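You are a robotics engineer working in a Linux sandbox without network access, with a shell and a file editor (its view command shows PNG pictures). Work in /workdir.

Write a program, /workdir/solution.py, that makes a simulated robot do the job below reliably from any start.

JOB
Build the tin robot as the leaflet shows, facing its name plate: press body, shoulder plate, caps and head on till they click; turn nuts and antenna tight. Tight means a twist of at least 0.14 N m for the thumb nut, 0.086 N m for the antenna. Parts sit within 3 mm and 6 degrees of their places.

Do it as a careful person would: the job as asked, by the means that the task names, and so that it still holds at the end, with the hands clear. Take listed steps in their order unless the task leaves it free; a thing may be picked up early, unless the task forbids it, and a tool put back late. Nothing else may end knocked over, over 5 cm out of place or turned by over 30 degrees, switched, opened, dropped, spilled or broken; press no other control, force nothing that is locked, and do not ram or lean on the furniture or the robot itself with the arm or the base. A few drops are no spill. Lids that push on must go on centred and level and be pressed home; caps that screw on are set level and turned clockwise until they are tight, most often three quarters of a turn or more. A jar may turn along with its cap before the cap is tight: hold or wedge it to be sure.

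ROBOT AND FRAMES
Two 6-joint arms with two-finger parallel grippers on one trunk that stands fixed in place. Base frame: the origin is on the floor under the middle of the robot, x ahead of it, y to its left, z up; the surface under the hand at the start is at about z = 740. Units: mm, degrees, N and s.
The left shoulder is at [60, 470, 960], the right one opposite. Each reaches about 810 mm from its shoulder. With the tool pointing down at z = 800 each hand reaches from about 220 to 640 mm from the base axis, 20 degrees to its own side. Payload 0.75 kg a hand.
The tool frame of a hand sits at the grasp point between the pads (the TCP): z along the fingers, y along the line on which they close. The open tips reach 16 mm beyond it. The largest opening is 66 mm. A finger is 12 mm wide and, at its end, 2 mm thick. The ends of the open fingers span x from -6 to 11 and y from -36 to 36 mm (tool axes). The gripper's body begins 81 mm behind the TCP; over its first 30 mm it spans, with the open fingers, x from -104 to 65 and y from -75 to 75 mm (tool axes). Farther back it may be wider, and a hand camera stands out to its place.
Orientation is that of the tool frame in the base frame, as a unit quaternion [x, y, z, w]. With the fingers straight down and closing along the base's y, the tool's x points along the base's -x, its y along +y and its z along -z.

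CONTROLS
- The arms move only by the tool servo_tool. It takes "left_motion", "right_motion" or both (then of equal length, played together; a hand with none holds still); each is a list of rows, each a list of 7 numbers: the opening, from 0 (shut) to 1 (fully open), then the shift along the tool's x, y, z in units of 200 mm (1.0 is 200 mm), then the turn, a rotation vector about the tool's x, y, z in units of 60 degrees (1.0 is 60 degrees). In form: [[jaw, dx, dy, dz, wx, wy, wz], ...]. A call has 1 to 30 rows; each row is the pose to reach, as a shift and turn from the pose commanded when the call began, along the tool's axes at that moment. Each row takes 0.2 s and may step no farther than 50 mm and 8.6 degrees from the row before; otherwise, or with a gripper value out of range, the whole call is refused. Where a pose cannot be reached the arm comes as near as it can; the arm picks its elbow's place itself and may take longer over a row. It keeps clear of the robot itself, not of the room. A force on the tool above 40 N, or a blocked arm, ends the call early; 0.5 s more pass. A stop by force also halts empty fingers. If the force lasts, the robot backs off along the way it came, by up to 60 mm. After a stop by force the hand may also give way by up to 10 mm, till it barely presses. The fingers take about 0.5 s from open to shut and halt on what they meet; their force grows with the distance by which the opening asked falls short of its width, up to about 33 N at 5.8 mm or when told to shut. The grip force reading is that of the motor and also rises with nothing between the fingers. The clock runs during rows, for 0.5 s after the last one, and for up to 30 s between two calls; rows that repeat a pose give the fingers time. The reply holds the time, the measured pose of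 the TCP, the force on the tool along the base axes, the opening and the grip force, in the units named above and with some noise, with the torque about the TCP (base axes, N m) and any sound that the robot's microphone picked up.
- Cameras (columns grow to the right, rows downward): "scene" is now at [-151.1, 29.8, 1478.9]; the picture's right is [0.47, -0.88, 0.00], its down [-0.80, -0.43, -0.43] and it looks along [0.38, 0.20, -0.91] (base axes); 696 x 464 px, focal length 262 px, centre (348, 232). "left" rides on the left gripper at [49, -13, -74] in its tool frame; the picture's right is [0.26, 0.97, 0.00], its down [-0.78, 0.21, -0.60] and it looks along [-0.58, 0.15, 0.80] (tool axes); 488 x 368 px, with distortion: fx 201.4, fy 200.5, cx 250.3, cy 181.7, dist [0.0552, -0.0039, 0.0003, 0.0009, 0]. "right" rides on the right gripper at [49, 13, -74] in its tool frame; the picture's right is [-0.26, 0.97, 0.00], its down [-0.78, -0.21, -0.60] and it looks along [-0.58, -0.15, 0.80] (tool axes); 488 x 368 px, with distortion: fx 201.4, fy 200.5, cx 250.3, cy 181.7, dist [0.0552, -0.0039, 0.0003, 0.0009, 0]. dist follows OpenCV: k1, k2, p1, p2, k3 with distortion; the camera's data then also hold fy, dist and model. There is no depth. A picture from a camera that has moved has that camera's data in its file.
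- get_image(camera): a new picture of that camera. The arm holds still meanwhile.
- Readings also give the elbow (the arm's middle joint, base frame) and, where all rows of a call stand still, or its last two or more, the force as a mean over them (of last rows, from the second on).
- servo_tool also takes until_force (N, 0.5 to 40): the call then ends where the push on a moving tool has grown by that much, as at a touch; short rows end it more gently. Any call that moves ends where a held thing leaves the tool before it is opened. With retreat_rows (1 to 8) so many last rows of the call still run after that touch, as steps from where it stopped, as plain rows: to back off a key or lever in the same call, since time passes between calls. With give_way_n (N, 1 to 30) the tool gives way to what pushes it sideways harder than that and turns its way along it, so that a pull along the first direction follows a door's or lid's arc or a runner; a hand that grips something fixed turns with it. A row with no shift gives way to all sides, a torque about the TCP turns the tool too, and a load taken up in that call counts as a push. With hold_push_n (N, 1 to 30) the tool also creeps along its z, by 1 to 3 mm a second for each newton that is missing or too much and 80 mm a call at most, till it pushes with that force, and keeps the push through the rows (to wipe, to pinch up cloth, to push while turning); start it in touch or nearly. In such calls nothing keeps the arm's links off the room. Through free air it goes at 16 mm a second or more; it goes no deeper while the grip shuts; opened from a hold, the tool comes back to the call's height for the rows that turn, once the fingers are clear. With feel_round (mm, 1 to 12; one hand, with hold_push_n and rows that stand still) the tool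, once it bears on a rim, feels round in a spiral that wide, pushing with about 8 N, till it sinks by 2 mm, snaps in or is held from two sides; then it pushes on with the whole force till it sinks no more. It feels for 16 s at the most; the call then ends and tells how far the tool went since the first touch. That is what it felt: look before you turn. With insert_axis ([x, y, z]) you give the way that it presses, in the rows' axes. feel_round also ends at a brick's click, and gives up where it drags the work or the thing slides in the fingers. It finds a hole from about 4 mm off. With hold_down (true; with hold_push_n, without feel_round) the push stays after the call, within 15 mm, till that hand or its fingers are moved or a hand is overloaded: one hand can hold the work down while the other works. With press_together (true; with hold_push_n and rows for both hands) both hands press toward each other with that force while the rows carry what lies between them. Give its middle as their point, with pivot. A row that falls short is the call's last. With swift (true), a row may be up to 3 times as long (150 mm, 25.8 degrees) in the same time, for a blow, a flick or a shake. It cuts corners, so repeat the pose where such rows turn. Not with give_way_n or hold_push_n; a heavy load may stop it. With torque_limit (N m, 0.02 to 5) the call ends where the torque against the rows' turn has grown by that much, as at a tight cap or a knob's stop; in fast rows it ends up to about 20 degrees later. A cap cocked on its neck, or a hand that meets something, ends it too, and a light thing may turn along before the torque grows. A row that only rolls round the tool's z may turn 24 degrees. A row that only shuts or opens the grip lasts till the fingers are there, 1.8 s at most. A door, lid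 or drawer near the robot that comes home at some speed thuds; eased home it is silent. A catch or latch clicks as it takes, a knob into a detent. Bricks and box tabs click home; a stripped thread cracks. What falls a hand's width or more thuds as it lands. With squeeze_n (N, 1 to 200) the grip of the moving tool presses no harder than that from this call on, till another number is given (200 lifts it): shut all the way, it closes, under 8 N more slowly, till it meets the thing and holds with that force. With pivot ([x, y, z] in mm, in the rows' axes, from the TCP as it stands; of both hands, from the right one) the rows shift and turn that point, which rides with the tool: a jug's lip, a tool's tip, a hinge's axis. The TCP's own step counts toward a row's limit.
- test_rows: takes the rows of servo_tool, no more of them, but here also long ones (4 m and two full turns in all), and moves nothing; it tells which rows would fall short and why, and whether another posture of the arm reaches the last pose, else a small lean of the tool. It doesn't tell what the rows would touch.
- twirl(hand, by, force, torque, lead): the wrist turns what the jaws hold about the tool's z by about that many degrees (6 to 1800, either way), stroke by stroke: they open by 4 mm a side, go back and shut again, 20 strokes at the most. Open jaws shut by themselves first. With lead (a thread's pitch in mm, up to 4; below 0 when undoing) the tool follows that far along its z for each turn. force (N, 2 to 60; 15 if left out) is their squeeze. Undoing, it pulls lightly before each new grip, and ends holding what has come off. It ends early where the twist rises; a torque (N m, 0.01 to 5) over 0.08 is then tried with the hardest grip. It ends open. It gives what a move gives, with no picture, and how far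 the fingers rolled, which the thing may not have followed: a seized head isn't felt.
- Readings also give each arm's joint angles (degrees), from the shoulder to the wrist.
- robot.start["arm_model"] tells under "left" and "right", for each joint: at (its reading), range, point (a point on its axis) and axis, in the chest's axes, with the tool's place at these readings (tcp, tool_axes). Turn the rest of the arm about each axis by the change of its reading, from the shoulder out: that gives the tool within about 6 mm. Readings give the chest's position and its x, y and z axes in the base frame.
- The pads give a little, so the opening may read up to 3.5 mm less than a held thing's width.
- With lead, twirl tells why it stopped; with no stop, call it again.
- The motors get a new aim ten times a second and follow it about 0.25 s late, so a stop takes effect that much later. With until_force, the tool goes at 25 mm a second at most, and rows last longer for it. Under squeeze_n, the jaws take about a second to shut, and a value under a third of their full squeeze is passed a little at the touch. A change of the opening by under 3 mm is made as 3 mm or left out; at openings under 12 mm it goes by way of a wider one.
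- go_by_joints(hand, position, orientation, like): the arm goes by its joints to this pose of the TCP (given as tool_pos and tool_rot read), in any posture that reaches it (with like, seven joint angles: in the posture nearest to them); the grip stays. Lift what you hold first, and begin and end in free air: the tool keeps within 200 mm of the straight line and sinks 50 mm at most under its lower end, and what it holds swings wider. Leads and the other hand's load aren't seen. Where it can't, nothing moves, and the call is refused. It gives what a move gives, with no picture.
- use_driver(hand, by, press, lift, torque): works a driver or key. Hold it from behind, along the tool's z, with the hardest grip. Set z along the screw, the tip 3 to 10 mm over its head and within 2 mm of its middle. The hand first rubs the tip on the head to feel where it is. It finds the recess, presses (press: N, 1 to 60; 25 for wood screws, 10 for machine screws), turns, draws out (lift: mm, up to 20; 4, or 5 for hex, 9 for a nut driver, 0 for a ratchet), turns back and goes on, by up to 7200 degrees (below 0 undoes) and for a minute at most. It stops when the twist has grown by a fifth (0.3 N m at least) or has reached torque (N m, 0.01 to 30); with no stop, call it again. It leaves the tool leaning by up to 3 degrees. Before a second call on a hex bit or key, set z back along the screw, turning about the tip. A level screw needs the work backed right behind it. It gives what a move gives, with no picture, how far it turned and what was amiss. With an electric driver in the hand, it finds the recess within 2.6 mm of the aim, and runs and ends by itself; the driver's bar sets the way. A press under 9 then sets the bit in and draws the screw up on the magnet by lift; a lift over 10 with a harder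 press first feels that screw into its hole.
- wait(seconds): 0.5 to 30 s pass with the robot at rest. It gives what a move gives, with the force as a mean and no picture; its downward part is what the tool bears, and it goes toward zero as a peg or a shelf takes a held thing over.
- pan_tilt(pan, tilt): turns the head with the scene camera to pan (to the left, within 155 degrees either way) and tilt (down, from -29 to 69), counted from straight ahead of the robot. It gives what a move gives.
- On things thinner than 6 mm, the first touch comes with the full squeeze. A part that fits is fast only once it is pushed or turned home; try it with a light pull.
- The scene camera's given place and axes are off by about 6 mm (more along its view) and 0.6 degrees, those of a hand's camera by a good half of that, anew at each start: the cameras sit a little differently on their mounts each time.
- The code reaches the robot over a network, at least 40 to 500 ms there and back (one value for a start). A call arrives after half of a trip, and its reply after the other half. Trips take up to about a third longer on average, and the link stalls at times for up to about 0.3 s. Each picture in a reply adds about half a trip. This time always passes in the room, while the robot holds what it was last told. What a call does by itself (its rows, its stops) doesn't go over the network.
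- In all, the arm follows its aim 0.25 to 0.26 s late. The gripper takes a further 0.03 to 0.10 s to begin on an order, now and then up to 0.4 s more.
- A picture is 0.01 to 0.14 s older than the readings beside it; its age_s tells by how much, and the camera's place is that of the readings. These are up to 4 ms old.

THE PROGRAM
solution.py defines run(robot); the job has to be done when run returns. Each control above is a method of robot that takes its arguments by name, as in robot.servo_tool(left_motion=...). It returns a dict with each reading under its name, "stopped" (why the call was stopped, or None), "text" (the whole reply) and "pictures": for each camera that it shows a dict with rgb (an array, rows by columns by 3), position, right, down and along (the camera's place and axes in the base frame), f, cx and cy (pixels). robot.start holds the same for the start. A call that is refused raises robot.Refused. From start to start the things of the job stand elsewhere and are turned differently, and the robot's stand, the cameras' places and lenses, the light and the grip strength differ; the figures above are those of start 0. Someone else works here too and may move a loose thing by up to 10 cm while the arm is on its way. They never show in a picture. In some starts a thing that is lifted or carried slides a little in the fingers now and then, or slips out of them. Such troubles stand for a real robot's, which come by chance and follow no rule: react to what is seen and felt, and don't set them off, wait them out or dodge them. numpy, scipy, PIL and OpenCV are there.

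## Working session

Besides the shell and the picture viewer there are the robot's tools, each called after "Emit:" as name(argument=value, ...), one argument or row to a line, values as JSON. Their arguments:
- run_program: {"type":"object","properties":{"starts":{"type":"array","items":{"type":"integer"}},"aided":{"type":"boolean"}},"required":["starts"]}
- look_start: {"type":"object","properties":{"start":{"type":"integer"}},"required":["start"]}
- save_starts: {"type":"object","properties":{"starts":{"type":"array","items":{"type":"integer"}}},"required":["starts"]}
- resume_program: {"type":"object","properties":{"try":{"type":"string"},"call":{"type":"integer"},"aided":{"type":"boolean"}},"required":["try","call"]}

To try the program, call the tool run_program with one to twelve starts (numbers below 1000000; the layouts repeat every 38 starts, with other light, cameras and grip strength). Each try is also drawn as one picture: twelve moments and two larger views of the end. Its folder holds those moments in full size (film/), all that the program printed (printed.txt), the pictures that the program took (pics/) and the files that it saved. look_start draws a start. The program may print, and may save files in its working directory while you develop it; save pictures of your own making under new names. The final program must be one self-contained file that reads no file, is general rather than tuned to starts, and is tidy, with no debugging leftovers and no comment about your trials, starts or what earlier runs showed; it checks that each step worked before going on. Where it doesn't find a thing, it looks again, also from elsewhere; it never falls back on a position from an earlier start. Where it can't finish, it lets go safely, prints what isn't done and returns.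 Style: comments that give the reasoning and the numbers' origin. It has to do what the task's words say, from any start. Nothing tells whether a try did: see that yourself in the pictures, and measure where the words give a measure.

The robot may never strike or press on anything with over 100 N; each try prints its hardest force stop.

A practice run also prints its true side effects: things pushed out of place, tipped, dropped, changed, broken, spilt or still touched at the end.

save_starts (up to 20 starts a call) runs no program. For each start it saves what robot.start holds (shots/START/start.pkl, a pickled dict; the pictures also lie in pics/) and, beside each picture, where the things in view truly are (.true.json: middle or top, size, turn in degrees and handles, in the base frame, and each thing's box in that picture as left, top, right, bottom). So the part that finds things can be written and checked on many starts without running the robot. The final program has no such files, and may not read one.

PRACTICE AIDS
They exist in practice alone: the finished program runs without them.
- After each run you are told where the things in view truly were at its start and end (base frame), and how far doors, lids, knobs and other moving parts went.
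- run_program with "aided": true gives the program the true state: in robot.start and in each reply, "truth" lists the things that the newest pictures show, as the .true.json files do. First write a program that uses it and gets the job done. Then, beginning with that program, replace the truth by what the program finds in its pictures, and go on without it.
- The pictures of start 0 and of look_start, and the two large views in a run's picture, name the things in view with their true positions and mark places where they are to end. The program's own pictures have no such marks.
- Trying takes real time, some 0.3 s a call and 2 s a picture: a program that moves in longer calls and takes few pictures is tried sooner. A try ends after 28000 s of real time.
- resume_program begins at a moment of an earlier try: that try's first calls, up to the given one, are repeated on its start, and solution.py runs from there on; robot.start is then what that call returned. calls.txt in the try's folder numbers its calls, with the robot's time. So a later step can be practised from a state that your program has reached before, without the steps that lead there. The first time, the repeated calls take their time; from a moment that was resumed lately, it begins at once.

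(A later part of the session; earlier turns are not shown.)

```bash
cd /workdir && sed -n 331,660p src/i_build.py
```

```text
        self.travel(arm, self.stroke(step, H, arm.grasp.grip, step.spin, 0.5)[1])
        self.gauge([arm], part, self.neighbours(step))
        arm.land(self.tool_at(step, gate + 16), self.tool_at(step, gate + self.HOVER), 2)
        postures = [arm.posture(self.tool_at(step, d), None, 0.5) for d in (gate / 2, step.stop, gate + 25)]
        point = apply(self.goal(step, 0.7 * gate), part.shape.centre * [1, 1, 0])
        watched = self.watch(self.right, point, [part, self.built(step.host)], [q for q in postures if q is not None])
        return [arm] + [self.right] * watched

    def feed(self, step, viewers):
        end, self.lead = step.stop + self.left.grasp.grip.short, np.zeros(6)
        if step.kind == 'panel':
            self.tuck_panel(step)
        else:
            for gate in step.gates:
                if self.whereabouts(step)[0] > gate + 8:
                    self.slide(step, gate + 4)
                tucked = step.kind == 'motor' and gate == step.gates[-1] and self.tuck_motor(step)
                if not tucked and not self.enter(step, gate, viewers):
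                    return
            self.slide(step, end - 1.5)
        if not step.finish and end + 1.5 < self.whereabouts(step)[0] < step.gates[-1] - 4:
            self.slide(step, end - 6)       # The soft arm needs more lead against a tight hole.

    def corner_first(self, step, slope):
        """Returns a function for the tool's pose with the part tilted onto one of its front corners.

        That corner is the one which leaves the arm the most room; x counts toward its side."""
        def poses(side):
            corner = shift(side * step.part.shape.high[0], step.part.shape.low[1])
            return lambda distance, x, y, share: self.tool_at(step, distance, to_step(
                shift(side * x, y) @ corner @ turn(Y, side * share * slope[1]) @ turn(X, share * slope[0]) @ inv(corner)))

        return min(map(poses, BOTH), key=lambda at: at(step.gates[0], 0, 0, 1)[2, 2]
                   + 9 * (self.left.posture(at(step.gates[0], 0, 0, 1.2)) is None))

    def tuck_motor(self, step):
        """The motor's pocket is square-edged and narrower than a landing's scatter. So a corner of the motor dips
        3 mm into it and slides to the pocket's corner, whose walls guide the rest. Returns whether it went in."""
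        arm, gate, at = self.left, step.gates[-1], self.corner_first(step, (7, 5))
        for _ in range(3):
            arm.land(at(gate + 5, -3, 3, 1), at(gate - 3.5, -3, 3, 1), 2, free=False)
            note('  tuck', *self.whereabouts(step), arm.force)
            arm.glide(at(gate - 4, 3, -3, 1), at(gate - 5, 3, -3, 0), at(gate - 9, 1, -1, 0), step=1.5)
            note('  tuck', *self.whereabouts(step), arm.force)
            if self.whereabouts(step)[0] < gate - 3:
                return True
        return False

    def tuck_panel(self, step):
        """The panel's slot leaves it 0.5 mm each way, and a corner that catches would swing it in the fingers.

        So one corner goes in first, leaning on the front wall and then on the slot's end, which guide the rest."""
        arm, (wall, slot), at = self.left, step.gates, self.corner_first(step, (0, 12))
        arm.land(at(wall + 8, -4, 1.5, 1), at(slot + 3.5, -4, 1.5, 1), 2, free=False)
        note('  tuck', *self.whereabouts(step), arm.force)
        arm.glide(at(slot + 3.5, -4, -1.8, 1), at(slot - 5, -4, -1.5, 1), step=1.5)
        note('  tuck', *self.whereabouts(step), arm.force)
        arm.glide(at(slot - 5, 1.5, -1.2, 0.75), at(slot - 5, 2.2, -1, 0), at(slot - 10, 1, -0.5, 0), at(step.stop, 0, 0, 0), step=1.5)
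        note('  tuck', *self.whereabouts(step), arm.force)

    def put_on(self, step):
        """Brings the part onto its pins, and checks with both cameras that it has not just slid in the fingers."""
        arm, part = self.left, step.part
        for _ in range(3):
            viewers = self.approach(step)
            self.line_up(step, viewers, step.gates[0] + self.HOVER)
            # A click can't be undone, so the faces get a last look from the side.
            if part.kind in PATCHES and not np.allclose(self.read_faces(viewers[-1], part)[0], np.eye(4)):
                raise Trouble('the %s is held the wrong way round' % part.kind)
            self.feed(step, viewers)
            self.belief.loosen(part.guess, [0.5, 0, 1.5, 0, 3, 0])
            self.gauge(viewers, part, self.neighbours(step))
            distance, error = self.whereabouts(step)
            note('  in place', distance, error)
            if step.finish == 'press' and arm.clicked:
                return viewers
            # Of a key that is in, only half of its round wing shows, which tells its angle poorly.
            if (distance < step.enough + arm.grasp.grip.short and np.linalg.norm(error[:3]) < 3
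                    and np.linalg.norm(error[3:]) < (20 if part.kind == 'key' else 6)):
                return viewers
            if not self.draw_out(step):
                break
        raise Trouble('the %s stops %.0f mm short of its place' % (part.kind, distance))

    def pull(self, step):
        """Takes the held part back off its pins. Returns False if it is caught there.

        A pull on a caught part would lift the stand. It shows as the arm staying behind in the first 10 mm.
        A part that still rests on top of its pins can't be caught."""
        arm, start, distance = self.left, self.left.T, self.whereabouts(step)[0]
        way = self.goal(step)[:3, :3] @ step.way
        arm.glide(shift(*(-10 * way)) @ start, step=3)
        if distance < step.gates[0] - 2 and self.whereabouts(step)[0] < distance + 4.5:
            arm.glide(start, step=3)
            return False
        arm.glide(shift(*(-way * max(step.gates[0] + self.HOVER + 5 - distance, 12))) @ start, step=6)
        return True

    def draw_out(self, step):
        """Pulls the held part off, unless a thread or a catch has it. Returns False, with the hand empty, if it stays."""
        fast = self.left.clicked if step.finish == 'press' else step.finish and self.whereabouts(step)[0] < step.stop + 1.5
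        if not fast and self.pull(step):
            return True
        note('  caught', self.whereabouts(step)[0])
        self.leave(step)
        return False

    def seat(self, step, spread, distance=0.0):
        """From now on the step's part counts as a piece of the robot."""
        self.put(step.part, self.built(step.host), shift(*(-step.way * distance)) @ step.seat, spread)
        step.part.built, step.spin = True, 0

    def leave(self, step):
        """Lets go of the part in its place."""
        arm, grip = self.left, self.left.grasp.grip
        self.seat(step, [0.7, 0.7, 1.5, 0.7, 0.7, 2.5], step.stop if step.finish == 'screw' else grip.short)
        self.let_go(arm, grip.width + (5 if grip.short else 10), max(step.gates[0] - 20, 0) + 35)

    def locate(self, step, viewers):
        """Measures the part where it sits, or else higher up on its pins. Returns False if it is seen at neither."""
        part, others = step.part, self.neighbours(step)
        self.belief.loosen(self.built('stand').guess, [0.5, 0.5, 0, 0, 0, 0.4])
        for viewer in viewers:
            viewer.shoot()
        start, before, results = self.belief.save(), self.whereabouts(step)[0], []
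        for distance in [before, *np.arange(0, step.gates[0] + 4, 4)]:
            self.belief.restore(start)
            if results:
                self.belief.loosen(part.guess, [1, 1, 2, 2, 2, 4])
                part.guess.move([*step.way * (before - distance), 0, 0, 0])
            results.append((self.fit(viewers, [part] + others, (8, 4, 2))[part], self.belief.save()))
            if results[-1][0] > 0.6 or len(results) == 1 and part in self.hidden:
                self.belief.restore(results[-1][1])
                note('placed', step.kind, results[-1][0], *self.whereabouts(step))
                return True
        found, best = max(results, key=lambda result: result[0] + 0.08 * (result is results[0]))
        self.belief.restore(best)
        note('placed', step.kind, found, *self.whereabouts(step))
        return found > FOUND

    def misfit(self, step):
        """How far the part is off its place, as a share of the 3 mm and 6 degrees that the job allows.

        The head's and the arms' play adds to that of the plate and the hip under them, so it counts for more."""
        distance, error = self.whereabouts(step)
        error[5] *= 1.4 if step.kind in SWINGING else REPEAT.get(step.kind) != ROUND
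        if step.kind == 'key':
            error[[2, 4]] = 0       # Its wing sinks as far as the hole's play allows, whatever is done.
        return max(math.hypot(distance, *error[:3]) / 3, np.linalg.norm(error[3:]) / 6)

    def hover(self, step):
        """Brings the open hand over a part that sits on the robot. Returns False if there is no room to grip it."""
        arm, part = self.left, step.part
        steepest = 50 if step.kind in (*SWINGING, 'key') else 20 * (step.kind in RACKED)
        options = [Grasp(g.grip, g.spin, g.tilt, room=10) for g in grasps(part.kind)
                   if abs(g.tilt) <= steepest and not g.skew and (g.grip.final or step.kind == 'arm')]
        for _, grasp in self.best_holds(arm, part, self.obstacles([part, part.host]), options):
            self.park(self.right)
            self.travel(arm, arm.posture(part.T @ grasp.H @ shift(0, 0, -self.BACK), None, 0.5), Arm.FULL)
            arm.grasp = grasp
            return True
        return False

    def take_hold(self, step):
        T = step.part.T @ self.left.grasp.H
        self.left.land(T @ shift(0, 0, -30), T, 4, self.left.grasp.gape)

    def nudge(self, step, excess):
        """Grips the part and moves it to its place, and farther by a share `excess`, as the fingers and the pile give."""
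        arm, part = self.left, step.part
        self.take_hold(step)
        arm.grip(0)
        distance, error = self.whereabouts(step)
        error[5] *= REPEAT.get(step.kind) != ROUND
        arm.glide(self.tool_at(step, -1.5 - 0.5 * max(distance, 0), -error * [0, 0, 0, 0, 0, excess]), step=2)
        note('  nudged', step.kind, distance, error, arm.force)
        self.seat(step, [0.7, 0.7, 1.5, 1, 1, 3])
        self.let_go(arm, arm.grasp.gape, self.BACK)

    def measure(self, step):
        """Locates a part on the robot with the left camera. The key is viewed from the side, as only its rim shows from above."""
        if step.kind == 'key':
            self.park(self.right)
            self.watch(self.left, step.part.centre, [step.part, self.built(step.host)])
            self.belief.loosen(step.part.guess, [3, 0, 0, 0, 0, 0])
        else:
            self.hover(step)
        return self.locate(step, [self.left])

    def verify(self, step, viewers):
        """Sees to it that a part that was let go sits in its place. Returns False if it isn't there at all."""
        if viewers and self.locate(step, viewers) and self.misfit(step) < 0.6:
            return True
        excess, before = -0.2, 0.0
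        for nudges in range(5):
            if not self.measure(step):
                return False
            if self.misfit(step) < 0.6 or nudges == 4 or not self.hover(step):
                break
            if step.kind == 'key':
                self.look([self.left], self.neighbours(step), reaches=(8, 4, 2))
            # The excess grows while the part stays turned the same way, and is dropped once it has overshot.
            angle = self.whereabouts(step)[1][5]
            excess, before = (excess + 0.7) * (angle * before >= 0), angle
            self.nudge(step, excess)
        if self.misfit(step) > 1:
            print('The %s could not be set quite in its place.' % step.kind)
        return True

    def take_off(self, step):
        """Pulls at a part that doesn't seem to get fast. Returns whether it came off; it is then set down on the table."""
        arm, part = self.left, step.part
        arm.grip(0, squeeze_n=200)
        self.put(part, arm, inv(arm.T) @ part.T, [1.2, 0.3, 0.8, 1.5, 2, 1], arm.grasp.grip.pad)
        part.built, arm.failures = False, 0
        if not self.pull(step):
            self.seat(step, [0.3, 0.3, 1, 0.3, 0.3, 1])
            return False
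        self.put_away(arm)
        return True

    def follow_stand(self, step, spin):
        """A stroke may rock the stand along by some millimetres and turn it, so it is measured anew."""
        self.belief.loosen(self.built('stand').guess, [2, 2, 0, 0, 0, spin])
        self.belief.loosen(step.part.guess, [0, 0, 1, 0, 0, 0])
        self.look([self.left], self.neighbours(step) + [step.part], reaches=(12, 8, 4, 2), search=16)
        return self.robot_seen

    def screw(self, step):
        """Runs the part down its thread in strokes of the wrist, then tightens it by the torque that is read."""
        arm = self.left
        width, sense, slipped, idle = arm.grasp.grip.width, arm.linkage.sign, False, 0
        arm.grip(width + 14)
        self.park(self.right)
        for _ in range(18):
            if not arm.sure:
                arm.regain_aim()
            arm.roll(-165 - sense * arm.aim[5], 23.5)
            if not self.follow_stand(step, 1.5):
                raise Trouble('the stand is not where it was')
            # With the fingertips where its bottom began, the pads hold the part all the way down its thread.
            # The wrist's axis is near the pads' edge, where a part that gets tight may be squeezed out;
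            # so on the last two turns it is taken nearer their middle.
            axis, last = self.goal(step), self.whereabouts(step)[0] < 1.8
            ahead = unit(np.cross(arm.T[:3, 1], -axis[:3, 2]))
            T = pose(apply(axis, [0, 0, step.stop + 16.2]), np.c_[ahead, np.cross(ahead, axis[:3, 2]), -axis[:3, 2]])
            T = T @ shift(-2.5 if slipped else -1.3 * last)
            arm.land(raised(T, 6), T, 2, free=False)
            arm.lean = np.zeros(6)
            # This squeeze holds twice the torque that ends a stroke, and slips before it harms the thread.
            arm.play([arm.command(arm.posture(T, None, 0.5), arm.lean)] * 3, 0, squeeze_n=round(380 / width))
            # A stop comes 0.25 s late, so the last strokes are slower.
            by, rate = (270, 9) if last else (300, 16)
            stopped = slipped or arm.roll(by, rate, torque_limit=0.08)
            note('  stroke', self.whereabouts(step)[0], arm.T[:3, 3] - T[:3, 3], arm.opening, arm.q[5], arm.twist, stopped)
            if stopped and self.tighten(step):
                self.let_go(arm, width + 14, 40)
                if not self.follow_stand(step, 5):
                    self.check_stand()
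                return
            slipped, idle = arm.opening < width - 3.5, idle + (last and not stopped)
            if idle > 4 and not slipped and step.kind == 'nut':
                # A nut that fell may stand upside down, which doesn't show. It then spins without taking the thread.
                if self.take_off(step):
                    self.lay(step.part, step.part.T @ shift(0, 0, step.part.shape.high[2]) @ UNDER)
                    raise Trouble('the nut does not take the thread')
                idle = 0
            arm.grip(width + 14)
        raise Trouble('the %s does not get tight' % step.kind)

    def tighten(self, step):
        """The wrist's own friction reads as up to 0.08 N m, and the reading scatters by 0.03 N m."""
        arm, twists = self.left, []
        least = arm.grasp.grip.width - 3.5
        if arm.opening > least:
            arm.grip(0, squeeze_n=200)
        while arm.opening > least:
            if len(twists) > 1 and np.mean(twists[-2:]) > step.torque + 0.12:
                return True
            if len(twists) == 9 or abs(arm.aim[5]) > 170:
                break
            arm.roll(3, 1.5)
            twists.append(arm.twist)
            note('  twist', arm.twist, arm.q[5], arm.aim[5], arm.opening)
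        return False

    def press(self, step, T):
        """Pushes harder and harder with the tool at T, till there is a click or the hand slides past the part's place.

        Push fits take up to 25 N; the push stays under the 40 N at which the robot stops by itself."""
        arm = self.left
        way = self.goal(step)[:3, :3] @ step.way
        rest = arm.command(arm.posture(T, None, 0.5), arm.lean)
        for force in range(14, 60, 7):
            if not arm.clicked and self.push(step) < 31 and (arm.T - T)[:3, 3] @ way < 2.5:
                arm.play([rest + arm.bend(way * force)] * 2)
                note('  press', force, *self.whereabouts(step), arm.force, (arm.T - T)[:3, 3])
        T = shift(*way * max((arm.T - T)[:3, 3] @ way, 0)) @ T
        arm.play([arm.command(arm.posture(T, None, 0.5), arm.lean)])

    def push_home(self, step):
        """A fit may be tighter than the pads' friction; the fingertips then push on the part from above."""
        arm, (point, jaw) = self.left, PUSHES[step.kind]
        if not self.hover(step):
            raise Trouble('the left hand can not get at the %s again' % step.kind)
        if not self.locate(step, [arm]):
            return
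        step.pushes += 1
        if step.pushes % 3:
            T = self.goal(step) @ pose(point, arm.grasp.H) @ shift(-3.6, 0, -16.2)
            arm.grip(jaw)
            arm.land(raised(T, 50), T, 4, free=False)
            self.press(step, T)
            arm.glide(raised(T, 60), step=12)
            if not arm.clicked:
                raise Trouble('the %s does not click' % step.kind)
        else:
            # Either its click was missed, or it is not the way round that it seemed to be. A pull tells which.
            self.take_hold(step)
            if self.take_off(step):
                self.lose(step.part)
                raise Trouble('the %s does not take hold' % step.kind)
            self.let_go(arm, arm.grasp.gape, self.BACK)
```

```bash
cd /workdir && cat src/j_job.py
```

```text
# ---------------------------------------------------------------------------
# The job: the leaflet's steps in turn, each tried again from a fresh look when it fails.
# ---------------------------------------------------------------------------

class Job(Builder):
    TRIES = 9

    def open_step(self):
        return next((step for step in self.steps if not step.done), None)

    def choose(self, step):
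        """The nearest loose part for the step, after a look at the table."""
        kin = [part for part in self.kit if part.kind == step.kind and not part.built]
        self.take_stock([])
        if not any(part in self.parts for part in kin):
            self.take_stock([part.root for part in kin])
        if not any(part in self.parts for part in kin):
            # What fell may be propped up against something, in a way that no draft explains.
            for point in sorted(self.puzzles, key=lambda point: np.linalg.norm(point - kin[0].root.whence))[:2]:
                self.shove(point, min(kin[0].shape.radius, 40))
            raise Trouble('the %s was not found' % step.kind)
        return min((part for part in kin if part in self.parts), key=lambda part: np.linalg.norm(part.centre - self.left.linkage.shoulder))

    def set_up(self):
        self.take_stock(self.kit)
        if not self.built('stand').guess:
            raise Trouble('the stand was not found')
        self.prepare_site()
        note_stage(self, 'set up')

    def carry_out(self, step):
        """Takes up the step where the last attempt left it."""
        arm, viewers = self.left, []
        if step.begun:
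            self.check_stand()
        step.begun = True
        if arm.held and arm.held is not step.part:
            self.put_away(arm)
        if not (step.part and step.part.built):
            if not arm.held:
                step.part = self.choose(step)
                self.fetch(step.part, self.final_grasps(step))
                arm.clicked = False
                note_stage(self, 'held ' + step.kind)
                if arm.thudded:
                    raise Trouble('something was heard to fall')
            viewers = self.put_on(step)
            if step.finish == 'press':
                self.press(step, self.tool_at(step, 0, self.lead))
            if step.finish == 'screw':
                self.seat(step, [0.3, 0.3, 1, 0.3, 0.3, 1], step.stop)
            else:
                self.leave(step)
        elif step.finish == 'screw':
            if not (self.hover(step) and self.locate(step, [arm])):
                self.look_for(step)
                if not self.hover(step):
                    raise Trouble('the left hand can not get at the %s again' % step.kind)
            self.take_hold(step)
        if step.finish == 'press' and not arm.clicked:
            viewers = []
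            self.push_home(step)
        if step.finish == 'screw':
            self.screw(step)
        elif not self.verify(step, viewers):
            self.look_for(step)
        self.park(self.right)
        step.done = True
        note_stage(self, 'done ' + step.kind)

    def look_for(self, step):
        """The part is not seen in its place. If it isn't on the table either, the light has hidden it."""
        part = step.part
        part.built = False
        self.lose(part)
        self.take_stock([part])
        if part.guess:
            step.done = False
            raise Trouble('the %s has fallen off' % part.kind)
        print('The %s is not clearly seen in its place, but it is nowhere else.' % part.kind)
        self.seat(step, [0.7, 0.7, 1.5, 0.7, 0.7, 2.5])

    def straighten(self):
        """Tightening the antenna swings the head round in its neck; the arms have as much play, and the key works out."""
        for step in reversed(self.steps):
            if step.kind in (*SWINGING, 'key'):
                self.belief.loosen(step.part.guess, [0.7, 0.7, 0.7, 1, 1, 3])
                if not self.verify(step, []) and not step.finish:
                    self.look_for(step)

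    def audit(self):
        """Looks the robot over from round about, for what sits loosely on it may have been knocked off."""
        self.check_stand()
        loose, best = [step for step in self.steps if step.done and not step.finish], {}
        parts = [part for part in self.kit if part.built]
        for arm, yaws in product(self.arms, ((-60, -40, -80), (0, 15, -15), (60, 40, 80))):
            q = self.viewpoint(arm, np.mean([part.centre for part in parts], axis=0), yaws, (30, 45, 15))
            if loose and q is not None and not arm.held:
                self.park(arm.other)
                self.travel(arm, q, Arm.FULL)
                for step in loose:
                    self.belief.loosen(step.part.guess, [0.4, 0.4, 0.1, 0.1, 0.1, 0.5])
                found = self.look([arm], parts, reaches=(8, 4, 2), search=24)
                best.update({step: max(found[step.part], best.get(step, 0)) for step in loose
                             if self.robot_seen and self.seen[step.part] >= 20})
        note('audit', {step.kind: round(share, 2) for step, share in best.items()})
        for step in loose:
            if not (self.verify(step, []) if step.kind == 'key' else best.get(step, 1) > FOUND):
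                self.look_for(step)
        self.left.thudded = self.right.thudded = False

    def advance(self):
        """Does the first step that is still open. Returns False if there is none, and a last look finds all in order."""
        step = self.open_step()
        if step is None or self.left.thudded:
            self.audit()
        if step is None:
            self.straighten()
        else:
            self.carry_out(step)
        return step is not None

    def back_off(self, arm):
        """Draws an empty hand out from between things, along its fingers if it can."""
        if arm.jaw < arm.opening + 2:
            arm.grip(arm.opening + 12)
        if self.gaps(arm, arm.balls(), self.obstacles()).min() < 15:
            for T in (arm.T @ shift(0, 0, -35), raised(arm.T, 35)):
                if arm.posture(T, arm.q, 0.5) is not None:
                    arm.glide(T, step=10)
                    break

    def recover(self, thorough):
        """Brings both hands into free air, empty. What came from the rack can't stand, so it is kept at first."""
        step = self.open_step()
        for arm in self.arms:
            part, feeding = arm.held, False
            if part and step and part is step.part and self.built('stand').guess:
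                distance, error = self.whereabouts(step)
                feeding = distance < step.gates[0] + self.HOVER + 3 and np.linalg.norm(error[:3]) < 15
            if part and self.empty(arm):
                # What left the fingers over its pins has most likely slid down them; that is checked later.
                if feeding:
                    self.seat(step, [0.7, 0.7, 1.5, 0.7, 0.7, 2.5], step.stop * (step.finish == 'screw'))
                else:
                    self.lose(part)
            elif part and arm.stops > 1:
                # A load that keeps the arm from moving has caught on something.
                self.lose(part)
            if not arm.held:
                self.back_off(arm)
            elif feeding:
                self.draw_out(step)
        for arm in self.arms:
            if arm.held and (thorough or arm.held.kind not in RACKED):
                self.put_away(arm)

    def check_stand(self):
        """A mishap may have shifted the stand, so an empty hand's camera measures it anew."""
        stand = self.built('stand')
        if not stand.guess:
            self.take_stock([stand])
        if not stand.guess:
            raise Trouble('the stand was not found')
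        for arm in self.arms:
            q = None if arm.held else self.viewpoint(arm, stand.centre, (0, 25, -25, 50, -50), (25, 12, 40))
            if q is not None:
                self.park(arm.other)
                self.travel(arm, q, Arm.FULL)
                self.belief.loosen(stand.guess, [3, 3, 0, 0, 0, 3])
                self.sight(arm, stand, 24)
                return

    def attempt(self, action):
        for tries in range(self.TRIES):
            try:
                if tries:
                    self.recover(tries % 3 == 0)
                return action()
            except (Trouble, ArithmeticError, LookupError, StopIteration, ValueError) as trouble:
                print('Trouble: %s.' % trouble)
                note_error(trouble)
                note_stage(self, 'TROUBLE %s' % trouble)
        raise Trouble('it failed %d times over' % self.TRIES)

    def finish(self):
        self.recover(True)
        for arm in self.arms:
            self.park(arm)

    def run(self):
        try:
            self.attempt(self.set_up)
            if all(self.attempt(self.advance) for _ in range(2 * len(self.steps))):
                raise Trouble('parts keep falling off')
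            print('The robot is built.')
        except Trouble as trouble:
            left = [step.kind for step in self.steps if not step.done] or ['the last check']
            print('Giving up, as %s. Not done: %s.' % (trouble, ', '.join(left)))
        try:
            self.attempt(self.finish)
        except Trouble:
            print('The hands could not be taken clear.')


def run(robot):
    Job(robot).run()
```

```bash
cd /workdir && ls runs | tail -12; ls runs/082_start227 2>/dev/null || ls -d runs/*227*; cat ms.py; cat runs/082_start227/printed.txt; cat p2c.py
```

```text
082_start223
082_start224
082_start225
082_start226
082_start227
082_start228
083_start224
084_start224
085_start224
086_start224
087_start224
088_start224
calls.txt
film
film.png
pics
printed.txt
solution.py
import sys,glob,os
from PIL import Image,ImageDraw
out,d=sys.argv[1:3]; n=int(sys.argv[3]); nums=sys.argv[4:]
pics=[glob.glob(f'runs/{d}/pics/{int(k):03d}_*.png')[0] for k in nums]
w=min(1900//n,600); h=w*368//488
W=Image.new('RGB',(w*n,h*((len(pics)+n-1)//n)))
for i,p in enumerate(pics):
    c=Image.open(p).convert('RGB').resize((w,h),Image.LANCZOS)
    ImageDraw.Draw(c).text((2,2),os.path.basename(p)[:-4],fill=(255,255,0))
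    W.paste(c,(w*(i%n),h*(i//n)))
W.save(out)
Trouble: the fingers shut to 0.0 mm on the hip.
Trouble: the hip is not where it was.
Trouble: the key is not seen in the fingers.
Trouble: the key is not seen in the fingers.
Trouble: the key is not seen in the fingers.
Trouble: the key is not seen in the fingers.
Trouble: the key is not seen in the fingers.
The robot is built.
import sys,glob,os
d=sys.argv[1]
pics=sorted((os.path.basename(p)[:-4] for p in glob.glob(f'runs/{d}/pics/*.png') if not os.path.basename(p).startswith('000_')),key=lambda p:int(p.split('_')[0]))
calls=[l.split() for l in open(f'runs/{d}/calls.txt') if 'get_image' in l]
print(len(pics),len(calls))
for p,c in zip(pics,calls):
    if p.split('_')[0] in sys.argv[2:]: print(p,c[:2])
```

```bash
cd /workdir && ls runs/082_start227/pics | awk -F_ '$1>=500 && $1<=700' | tr '\n' ' '; python ms.py m1.png 082_start227 5 $(ls runs/082_start227/pics/*.png | xargs -n1 basename | awk -F_ '$1>=525 && $1<=600 {print $1+0}' | head -25)
```

```text
502_left.json 502_left.png 506_left.json 506_left.png 508_left.json 508_left.png 511_left.json 511_left.png 512_right.json 512_right.png 518_left.json 518_left.png 519_right.json 519_right.png 522_left.json 522_left.png 523_right.json 523_right.png 526_scene.json 526_scene.png 530_left.json 530_left.png 534_left.json 534_left.png 537_right.json 537_right.png 540_left.json 540_left.png 544_right.json 544_right.png 550_right.json 550_right.png 553_left.json 553_left.png 557_right.json 557_right.png 561_right.json 561_right.png 564_left.json 564_left.png 568_left.json 568_left.png 583_left.json 583_left.png 584_scene.json 584_scene.png 587_scene.json 587_scene.png 588_scene.json 588_scene.png 590_scene.json 590_scene.png 592_left.json 592_left.png 594_left.json 594_left.png 596_left.json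 596_left.png 598_left.json 598_left.png 600_left.json 600_left.png 602_left.json 602_left.png 604_left.json 604_left.png 606_left.json 606_left.png 608_left.json 608_left.png 611_left.json 611_left.png 613_left.json 613_left.png 615_left.json 615_left.png 618_left.json 618_left.png 621_right.json 621_right.png 624_left.json 624_left.png 628_right.json 628_right.png 630_right.json 630_right.png 632_right.json 632_right.png 635_left.json 635_left.png 637_left.json 637_left.png 639_left.json 639_left.png 641_left.json 641_left.png 645_left.json 645_left.png 649_right.json 649_right.png 654_right.json 654_right.png 657_left.json 657_left.png 660_left.json 660_left.png 661_right.json 661_right.png 667_left.json 667_left.png 668_right.json 668_right.png 671_left.json 671_left.png 672_right.json 672_right.png 674_scene.json 674_scene.png 677_left.json 677_left.png 681_left.json 681_left.png 685_right.json 685_right.png 687_left.json 687_left.png 690_left.json 690_left.png 691_right.json 691_right.png 695_left.json 695_left.png 696_right.json 696_right.png 699_left.json 699_left.png 700_right.json 700_right.png 
```

View /workdir/m1.png

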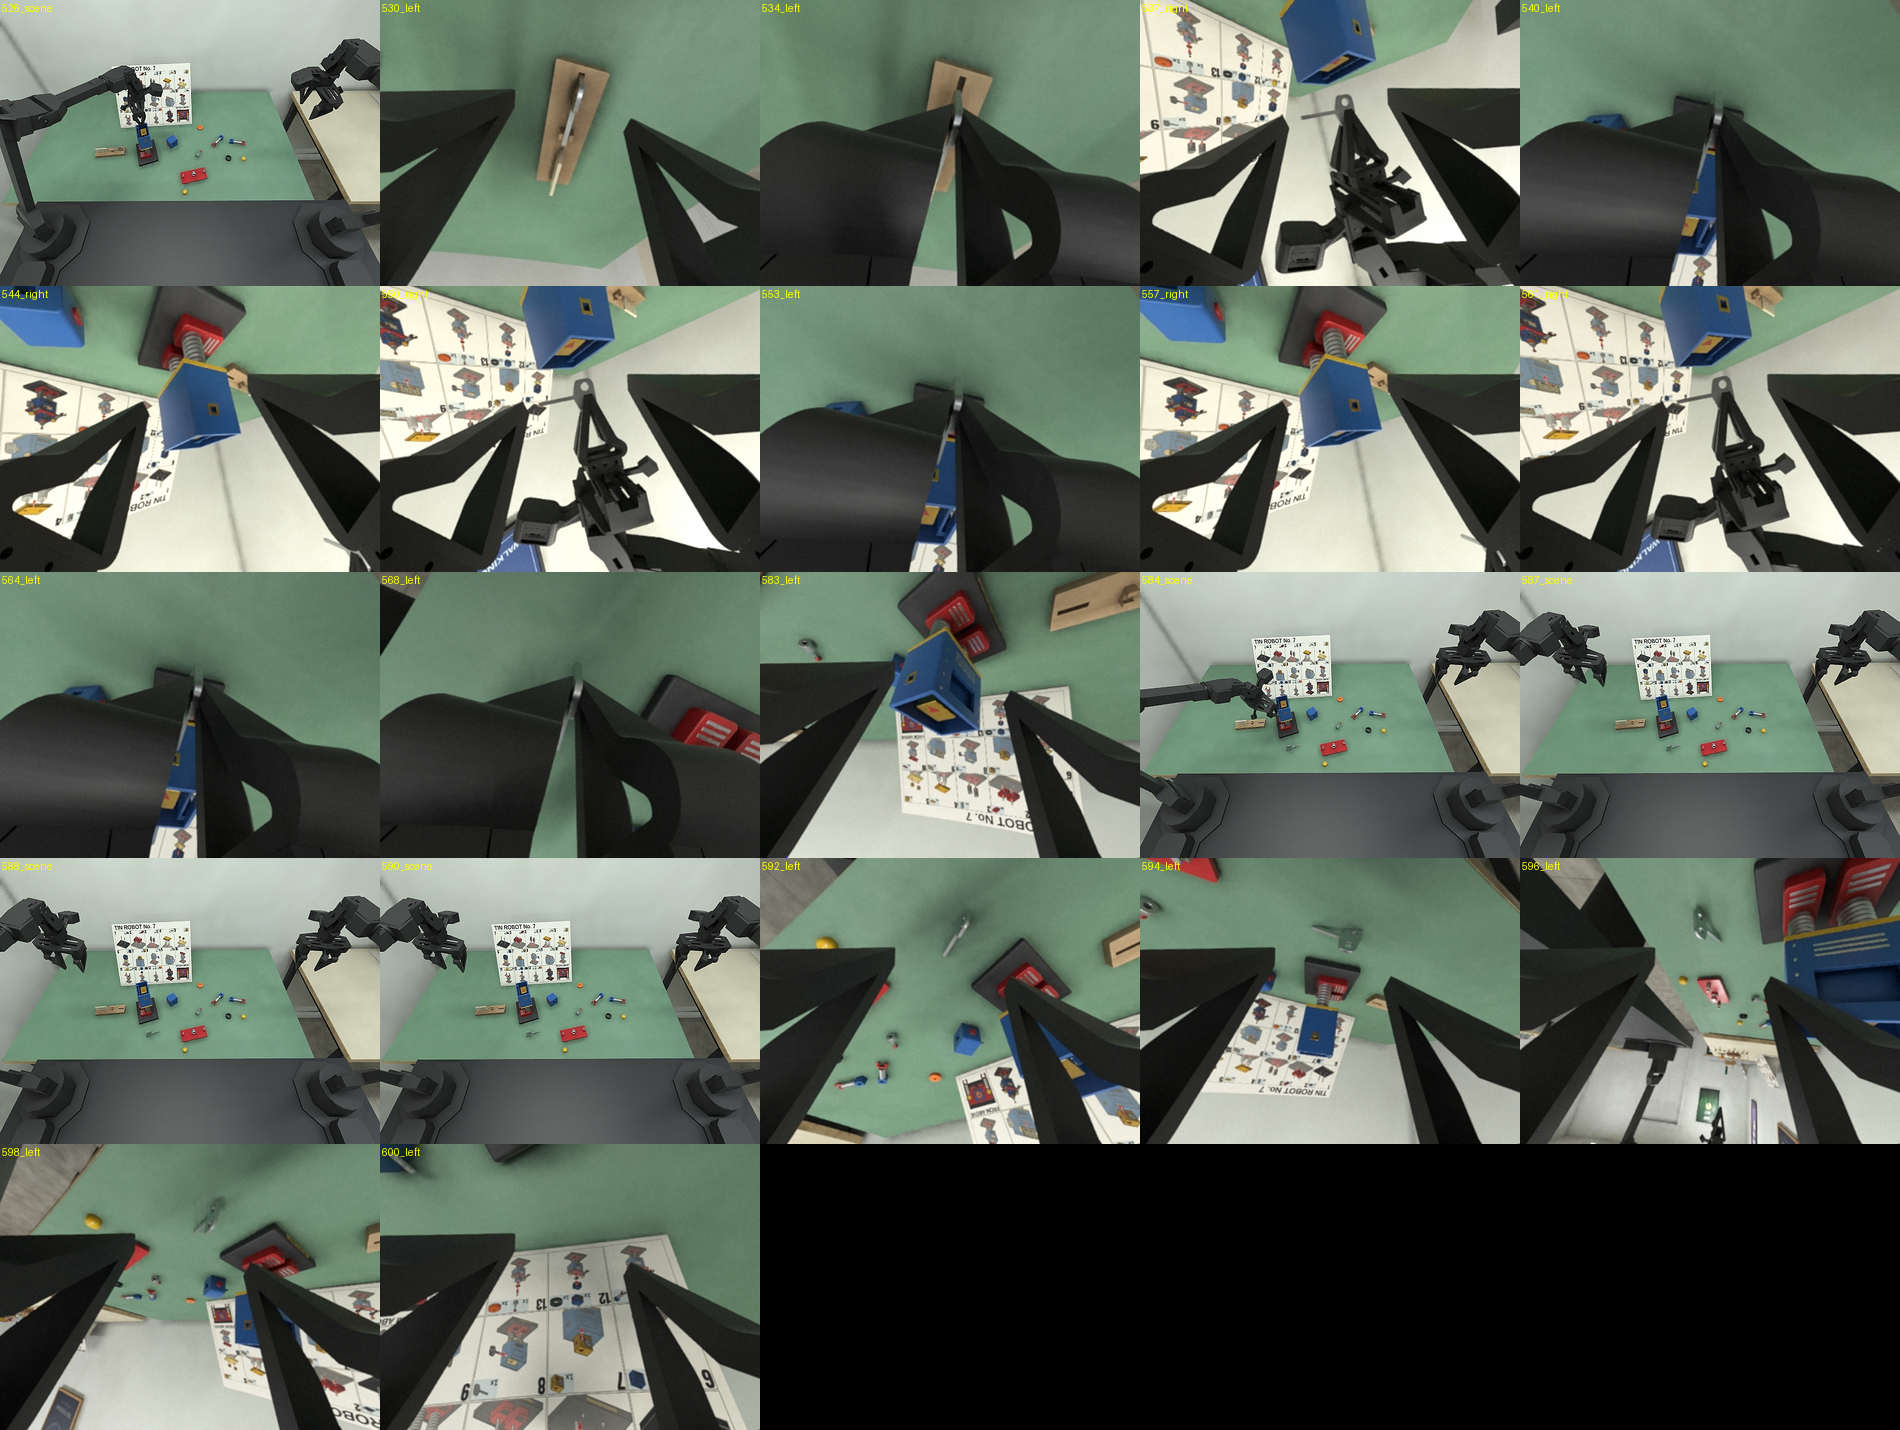

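```bash
cd /workdir && cat runs/08[12]_start221/printed.txt; echo ---; cat runs/08[12]_start219/printed.txt; echo ---; cat runs/08[12]_start228/printed.txt; echo; d=$(ls -d runs/08[12]_start221); awk '{print}' $d/calls.txt | sed -n 1,5p; wc -l $d/calls.txt
```

```text
Trouble: the nut is not where it was.
Trouble: the nut does not get tight.
Trouble: the nut has fallen off.
Trouble: the nut does not take the thread.
Trouble: the left arm was stopped: stopped in row 7 (left hand): the held thing left the tool; the commanded pose is now the measured one.
The robot is built.
---
Trouble: the left arm was stopped: stopped in row 4 (left hand): the held thing left the tool; the commanded pose is now the measured one.
Trouble: the key is not seen in the fingers.
Trouble: the key is not seen in the fingers.
The robot is built.
---
Trouble: the left arm was stopped: stopped in row 7 (left hand): the held thing left the tool; the commanded pose is now the measured one.
Trouble: the key stops 35 mm short of its place.
Trouble: the key stops 35 mm short of its place.
The robot is built.

1 4.7 s go_by_joints
2 6.6 s servo_tool
3 7.6 s go_by_joints
4 10.1 s servo_tool
5 11.4 s pan_tilt
1334 runs/082_start221/calls.txt
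```

```bash
cd /workdir && ls runs/082_start221/pics/*.png | xargs -n1 basename | awk -F_ '$1>=200 && $1<=720 {printf "%s ", $0}' | sed 's/.png//g'; cat mm.py
```

```text
200_left 204_left 207_left 210_left 211_right 220_left 221_right 224_left 225_right 227_scene 231_left 235_left 237_left 241_left 242_right 246_left 247_right 250_left 251_right 255_scene 258_left 262_left 264_left 268_left 269_right 273_left 274_right 277_left 278_right 280_scene 283_left 287_left 289_left 292_left 293_right 299_left 300_right 303_left 304_right 306_scene 309_left 313_left 315_left 318_left 319_right 322_left 323_right 328_left 334_left 341_left 347_left 354_left 360_left 367_left 373_left 383_left 384_scene 388_right 392_right 394_right 401_left 405_left 406_scene 409_scene 411_left 413_left 415_left 419_left 421_left 424_left 425_right 428_left 429_right 434_left 440_left 446_left 453_left 458_left 463_left 468_left 473_left 478_left 484_left 489_left 494_left 499_left 504_left 509_left 514_left 520_left 525_left 534_left 536_left 537_scene 540_scene 542_right 544_right 549_left 550_scene 552_left 556_left 558_left 564_left 568_left 570_left 573_left 574_right 581_left 582_right 586_left 592_left 598_left 605_left 611_left 620_left 629_left 630_scene 632_left 636_left 639_left 644_left 648_left 650_left 656_left 661_left 663_left 668_left 672_left 674_left 678_left 679_right 682_left 683_right 687_left 694_left 700_left 706_left 712_left 719_left import sys,glob,os
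from PIL import Image,ImageDraw
out,d=sys.argv[1:3]; lo,hi=int(sys.argv[3]),int(sys.argv[4]); cam=sys.argv[5] if len(sys.argv)>5 else ''
pics=sorted(glob.glob(f'runs/{d}/pics/*.png'),key=lambda p:int(os.path.basename(p).split('_')[0]))
pics=[p for p in pics if lo<=int(os.path.basename(p).split('_')[0])<=hi and 'scene' not in p and cam in os.path.basename(p)]
w,h=325,245
n=6
W=Image.new('RGB',(w*n,h*((len(pics)+n-1)//n)))
for i,p in enumerate(pics):
    c=Image.open(p).convert('RGB').resize((w,h),Image.LANCZOS)
    ImageDraw.Draw(c).text((2,2),os.path.basename(p)[:-4],fill=(255,255,0))
    W.paste(c,(w*(i%n),h*(i//n)))
W.save(out); print(len(pics))
```

```bash
cd /workdir && python ms.py m1.png 082_start221 6 383 388 392 394 401 405 411 413 415 419 421 424 425 428 429 434 440 446 453 458 463 468 484 509 525 534 536 549 552 556
```

```text
(no output)
```

View /workdir/m1.png

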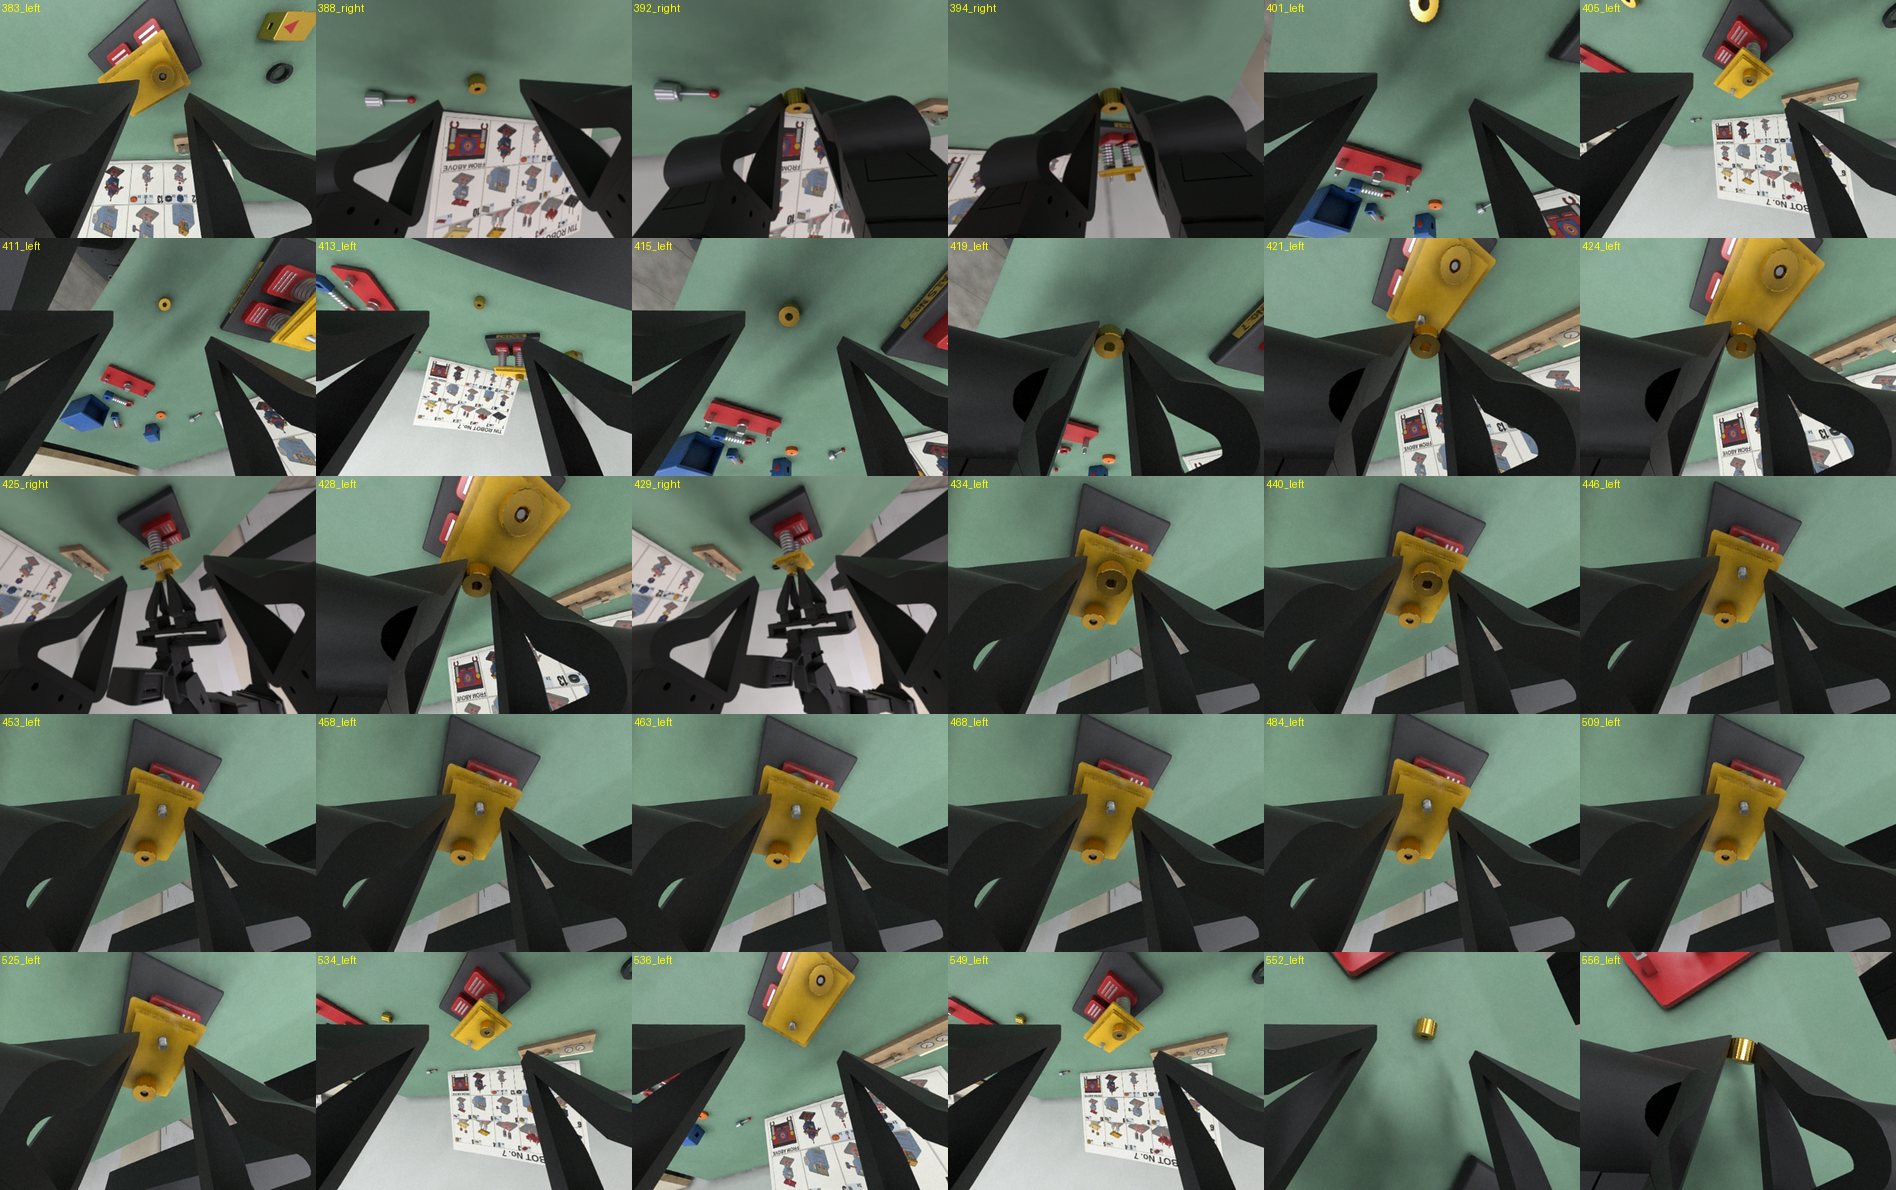

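```bash
cd /workdir && grep -n "travel(" src/*.py | grep -v "def travel"; grep -n "\.balls(q)\|\.balls(p)" src/*.py; grep -n "def viewpoint" -A18 src/g_find.py; sed -n 245,262p src/h_handle.py; cat ed.py
```

```text
src/f_scene.py:304:            self.travel(arm, goal)
src/f_scene.py:330:                self.travel(viewer, q, Arm.FULL)
src/g_find.py:355:                self.travel(arm, q, Arm.FULL)
src/h_handle.py:247:        self.travel(arm, arm.posture(self.tool_for(planned, grasp) @ shift(0, 0, -self.BACK), None, 0.5), Arm.FULL)
src/h_handle.py:364:        self.travel(arm, start)
src/h_handle.py:404:                self.travel(arm, q)
src/h_handle.py:431:                self.travel(arm, way[0], 12)
src/h_handle.py:462:        self.travel(arm, arm.posture(raised(T, 30)), Arm.FULL)
src/i_build.py:146:                    self.travel(arm, self.viewpoint(arm, stand.centre, (0, 25, -25), (0, 12, 25)), Arm.FULL)
src/i_build.py:160:                    self.travel(arm, q, Arm.FULL)
src/i_build.py:316:        self.travel(arm, min((q for q in postures if q is not None), key=lambda q: abs(q[5])))
src/i_build.py:331:        self.travel(arm, self.stroke(step, H, arm.grasp.grip, step.spin, 0.5)[1])
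src/i_build.py:489:            self.travel(arm, arm.posture(part.T @ grasp.H @ shift(0, 0, -self.BACK), None, 0.5), Arm.FULL)
src/j_job.py:102:                self.travel(arm, q, Arm.FULL)
src/j_job.py:171:                self.travel(arm, q, Arm.FULL)
src/f_scene.py:309:        others = np.concatenate([worker.balls(q) for q in [worker.q, *worker_postures]]
src/f_scene.py:320:                    if q is None or self.gaps(viewer, viewer.balls(q), obstacles, others).min() < 12:
src/i_build.py:159:                if q is not None and self.gaps(arm, arm.balls(q), self.obstacles(), ()).min() > 15:
334:    def viewpoint(self, arm, point, yaws, pitches):
335-        facing = heading(point - arm.linkage.shoulder)
336-        for yaw, pitch, distance in product(yaws, pitches, (225, 255, 290)):
337-            T = self.aimed(arm, point, downward(point, facing + yaw, pitch), distance, (0, -0.4))
338-            q, line_of_sight = arm.posture(T), np.linspace(point, (T @ arm.mount.value)[:3, 3], 12)[3:]
339-            if (q is not None and DECK.gaps(line_of_sight, np.full(9, 10.0)).min() > 0
340-                    and self.gaps(arm, arm.balls(q, Arm.FULL), self.obstacles(), ()).min() > 15):
341-                return q
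342-        return None
343-
344-    def inspect(self, point, aside=False):
345-        """Looks at a point from above, then from round about, till it is clear what lies there."""
346-        arms = sorted((arm for arm in self.arms if not arm.held),
347-                      key=lambda arm: np.linalg.norm(point - arm.linkage.shoulder) + 120 * self.parked(arm))
348-        hunches, aslant, views = [], (30, 20, 10, 0, 40), 0
349-        angles = [((0, 25, -25), (0, 12, 25, 40, -15, -30)), ((60, 40), aslant), ((-60, -40), aslant),
350-                  ((0, 15, -15), aslant), ((130, 100), aslant), ((-130, -100), aslant)]
351-        for arm, (yaws, pitches) in product(arms, angles[aside:]):
352-            q = self.viewpoint(arm, point, yaws, pitches) if views < 6 else None
        planned, grip = part.T, grasp.grip
        self.park(arm.other)
        self.travel(arm, arm.posture(self.tool_for(planned, grasp) @ shift(0, 0, -self.BACK), None, 0.5), Arm.FULL)
        for search in (24, 0, 0):
            before = part.T
            self.sight(arm, part, search)
            T = self.tool_for(part.T, grasp)
            if np.linalg.norm(part.centre - apply(planned, part.shape.centre)) > 25:
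                part.misses = 0         # Someone has moved it, which is not the grasp's fault.
                return False
            if not self.room(arm, part, part.T, grasp, self.obstacles([part, part.host])):
                return False
            change = to_step(inv(before) @ part.T)
            if np.linalg.norm(change[:3]) < 3 and np.linalg.norm(change[3:]) < 6:
                break
            arm.glide(T @ shift(0, 0, -35))
        part.ups = RESTS[part.kind]
        # On a part that lies flat, the fingertips brush the table.
def sub(f,a,b,n=1):
    p=f if '/' in f else '/workdir/src/'+f.removesuffix('.py')+'.py'
    s=open(p).read(); assert a in s,(f,a); open(p,'w').write(s.replace(a,b,n))
def cut(f,a,b,new):
    "replace from the start of a up to the start of b (or the end of file)"
    p=f if '/' in f else '/workdir/src/'+f.removesuffix('.py')+'.py'
    s=open(p).read(); i=s.index(a); j=s.index(b,i+1) if b else len(s); open(p,'w').write(s[:i]+new+s[j:])
```

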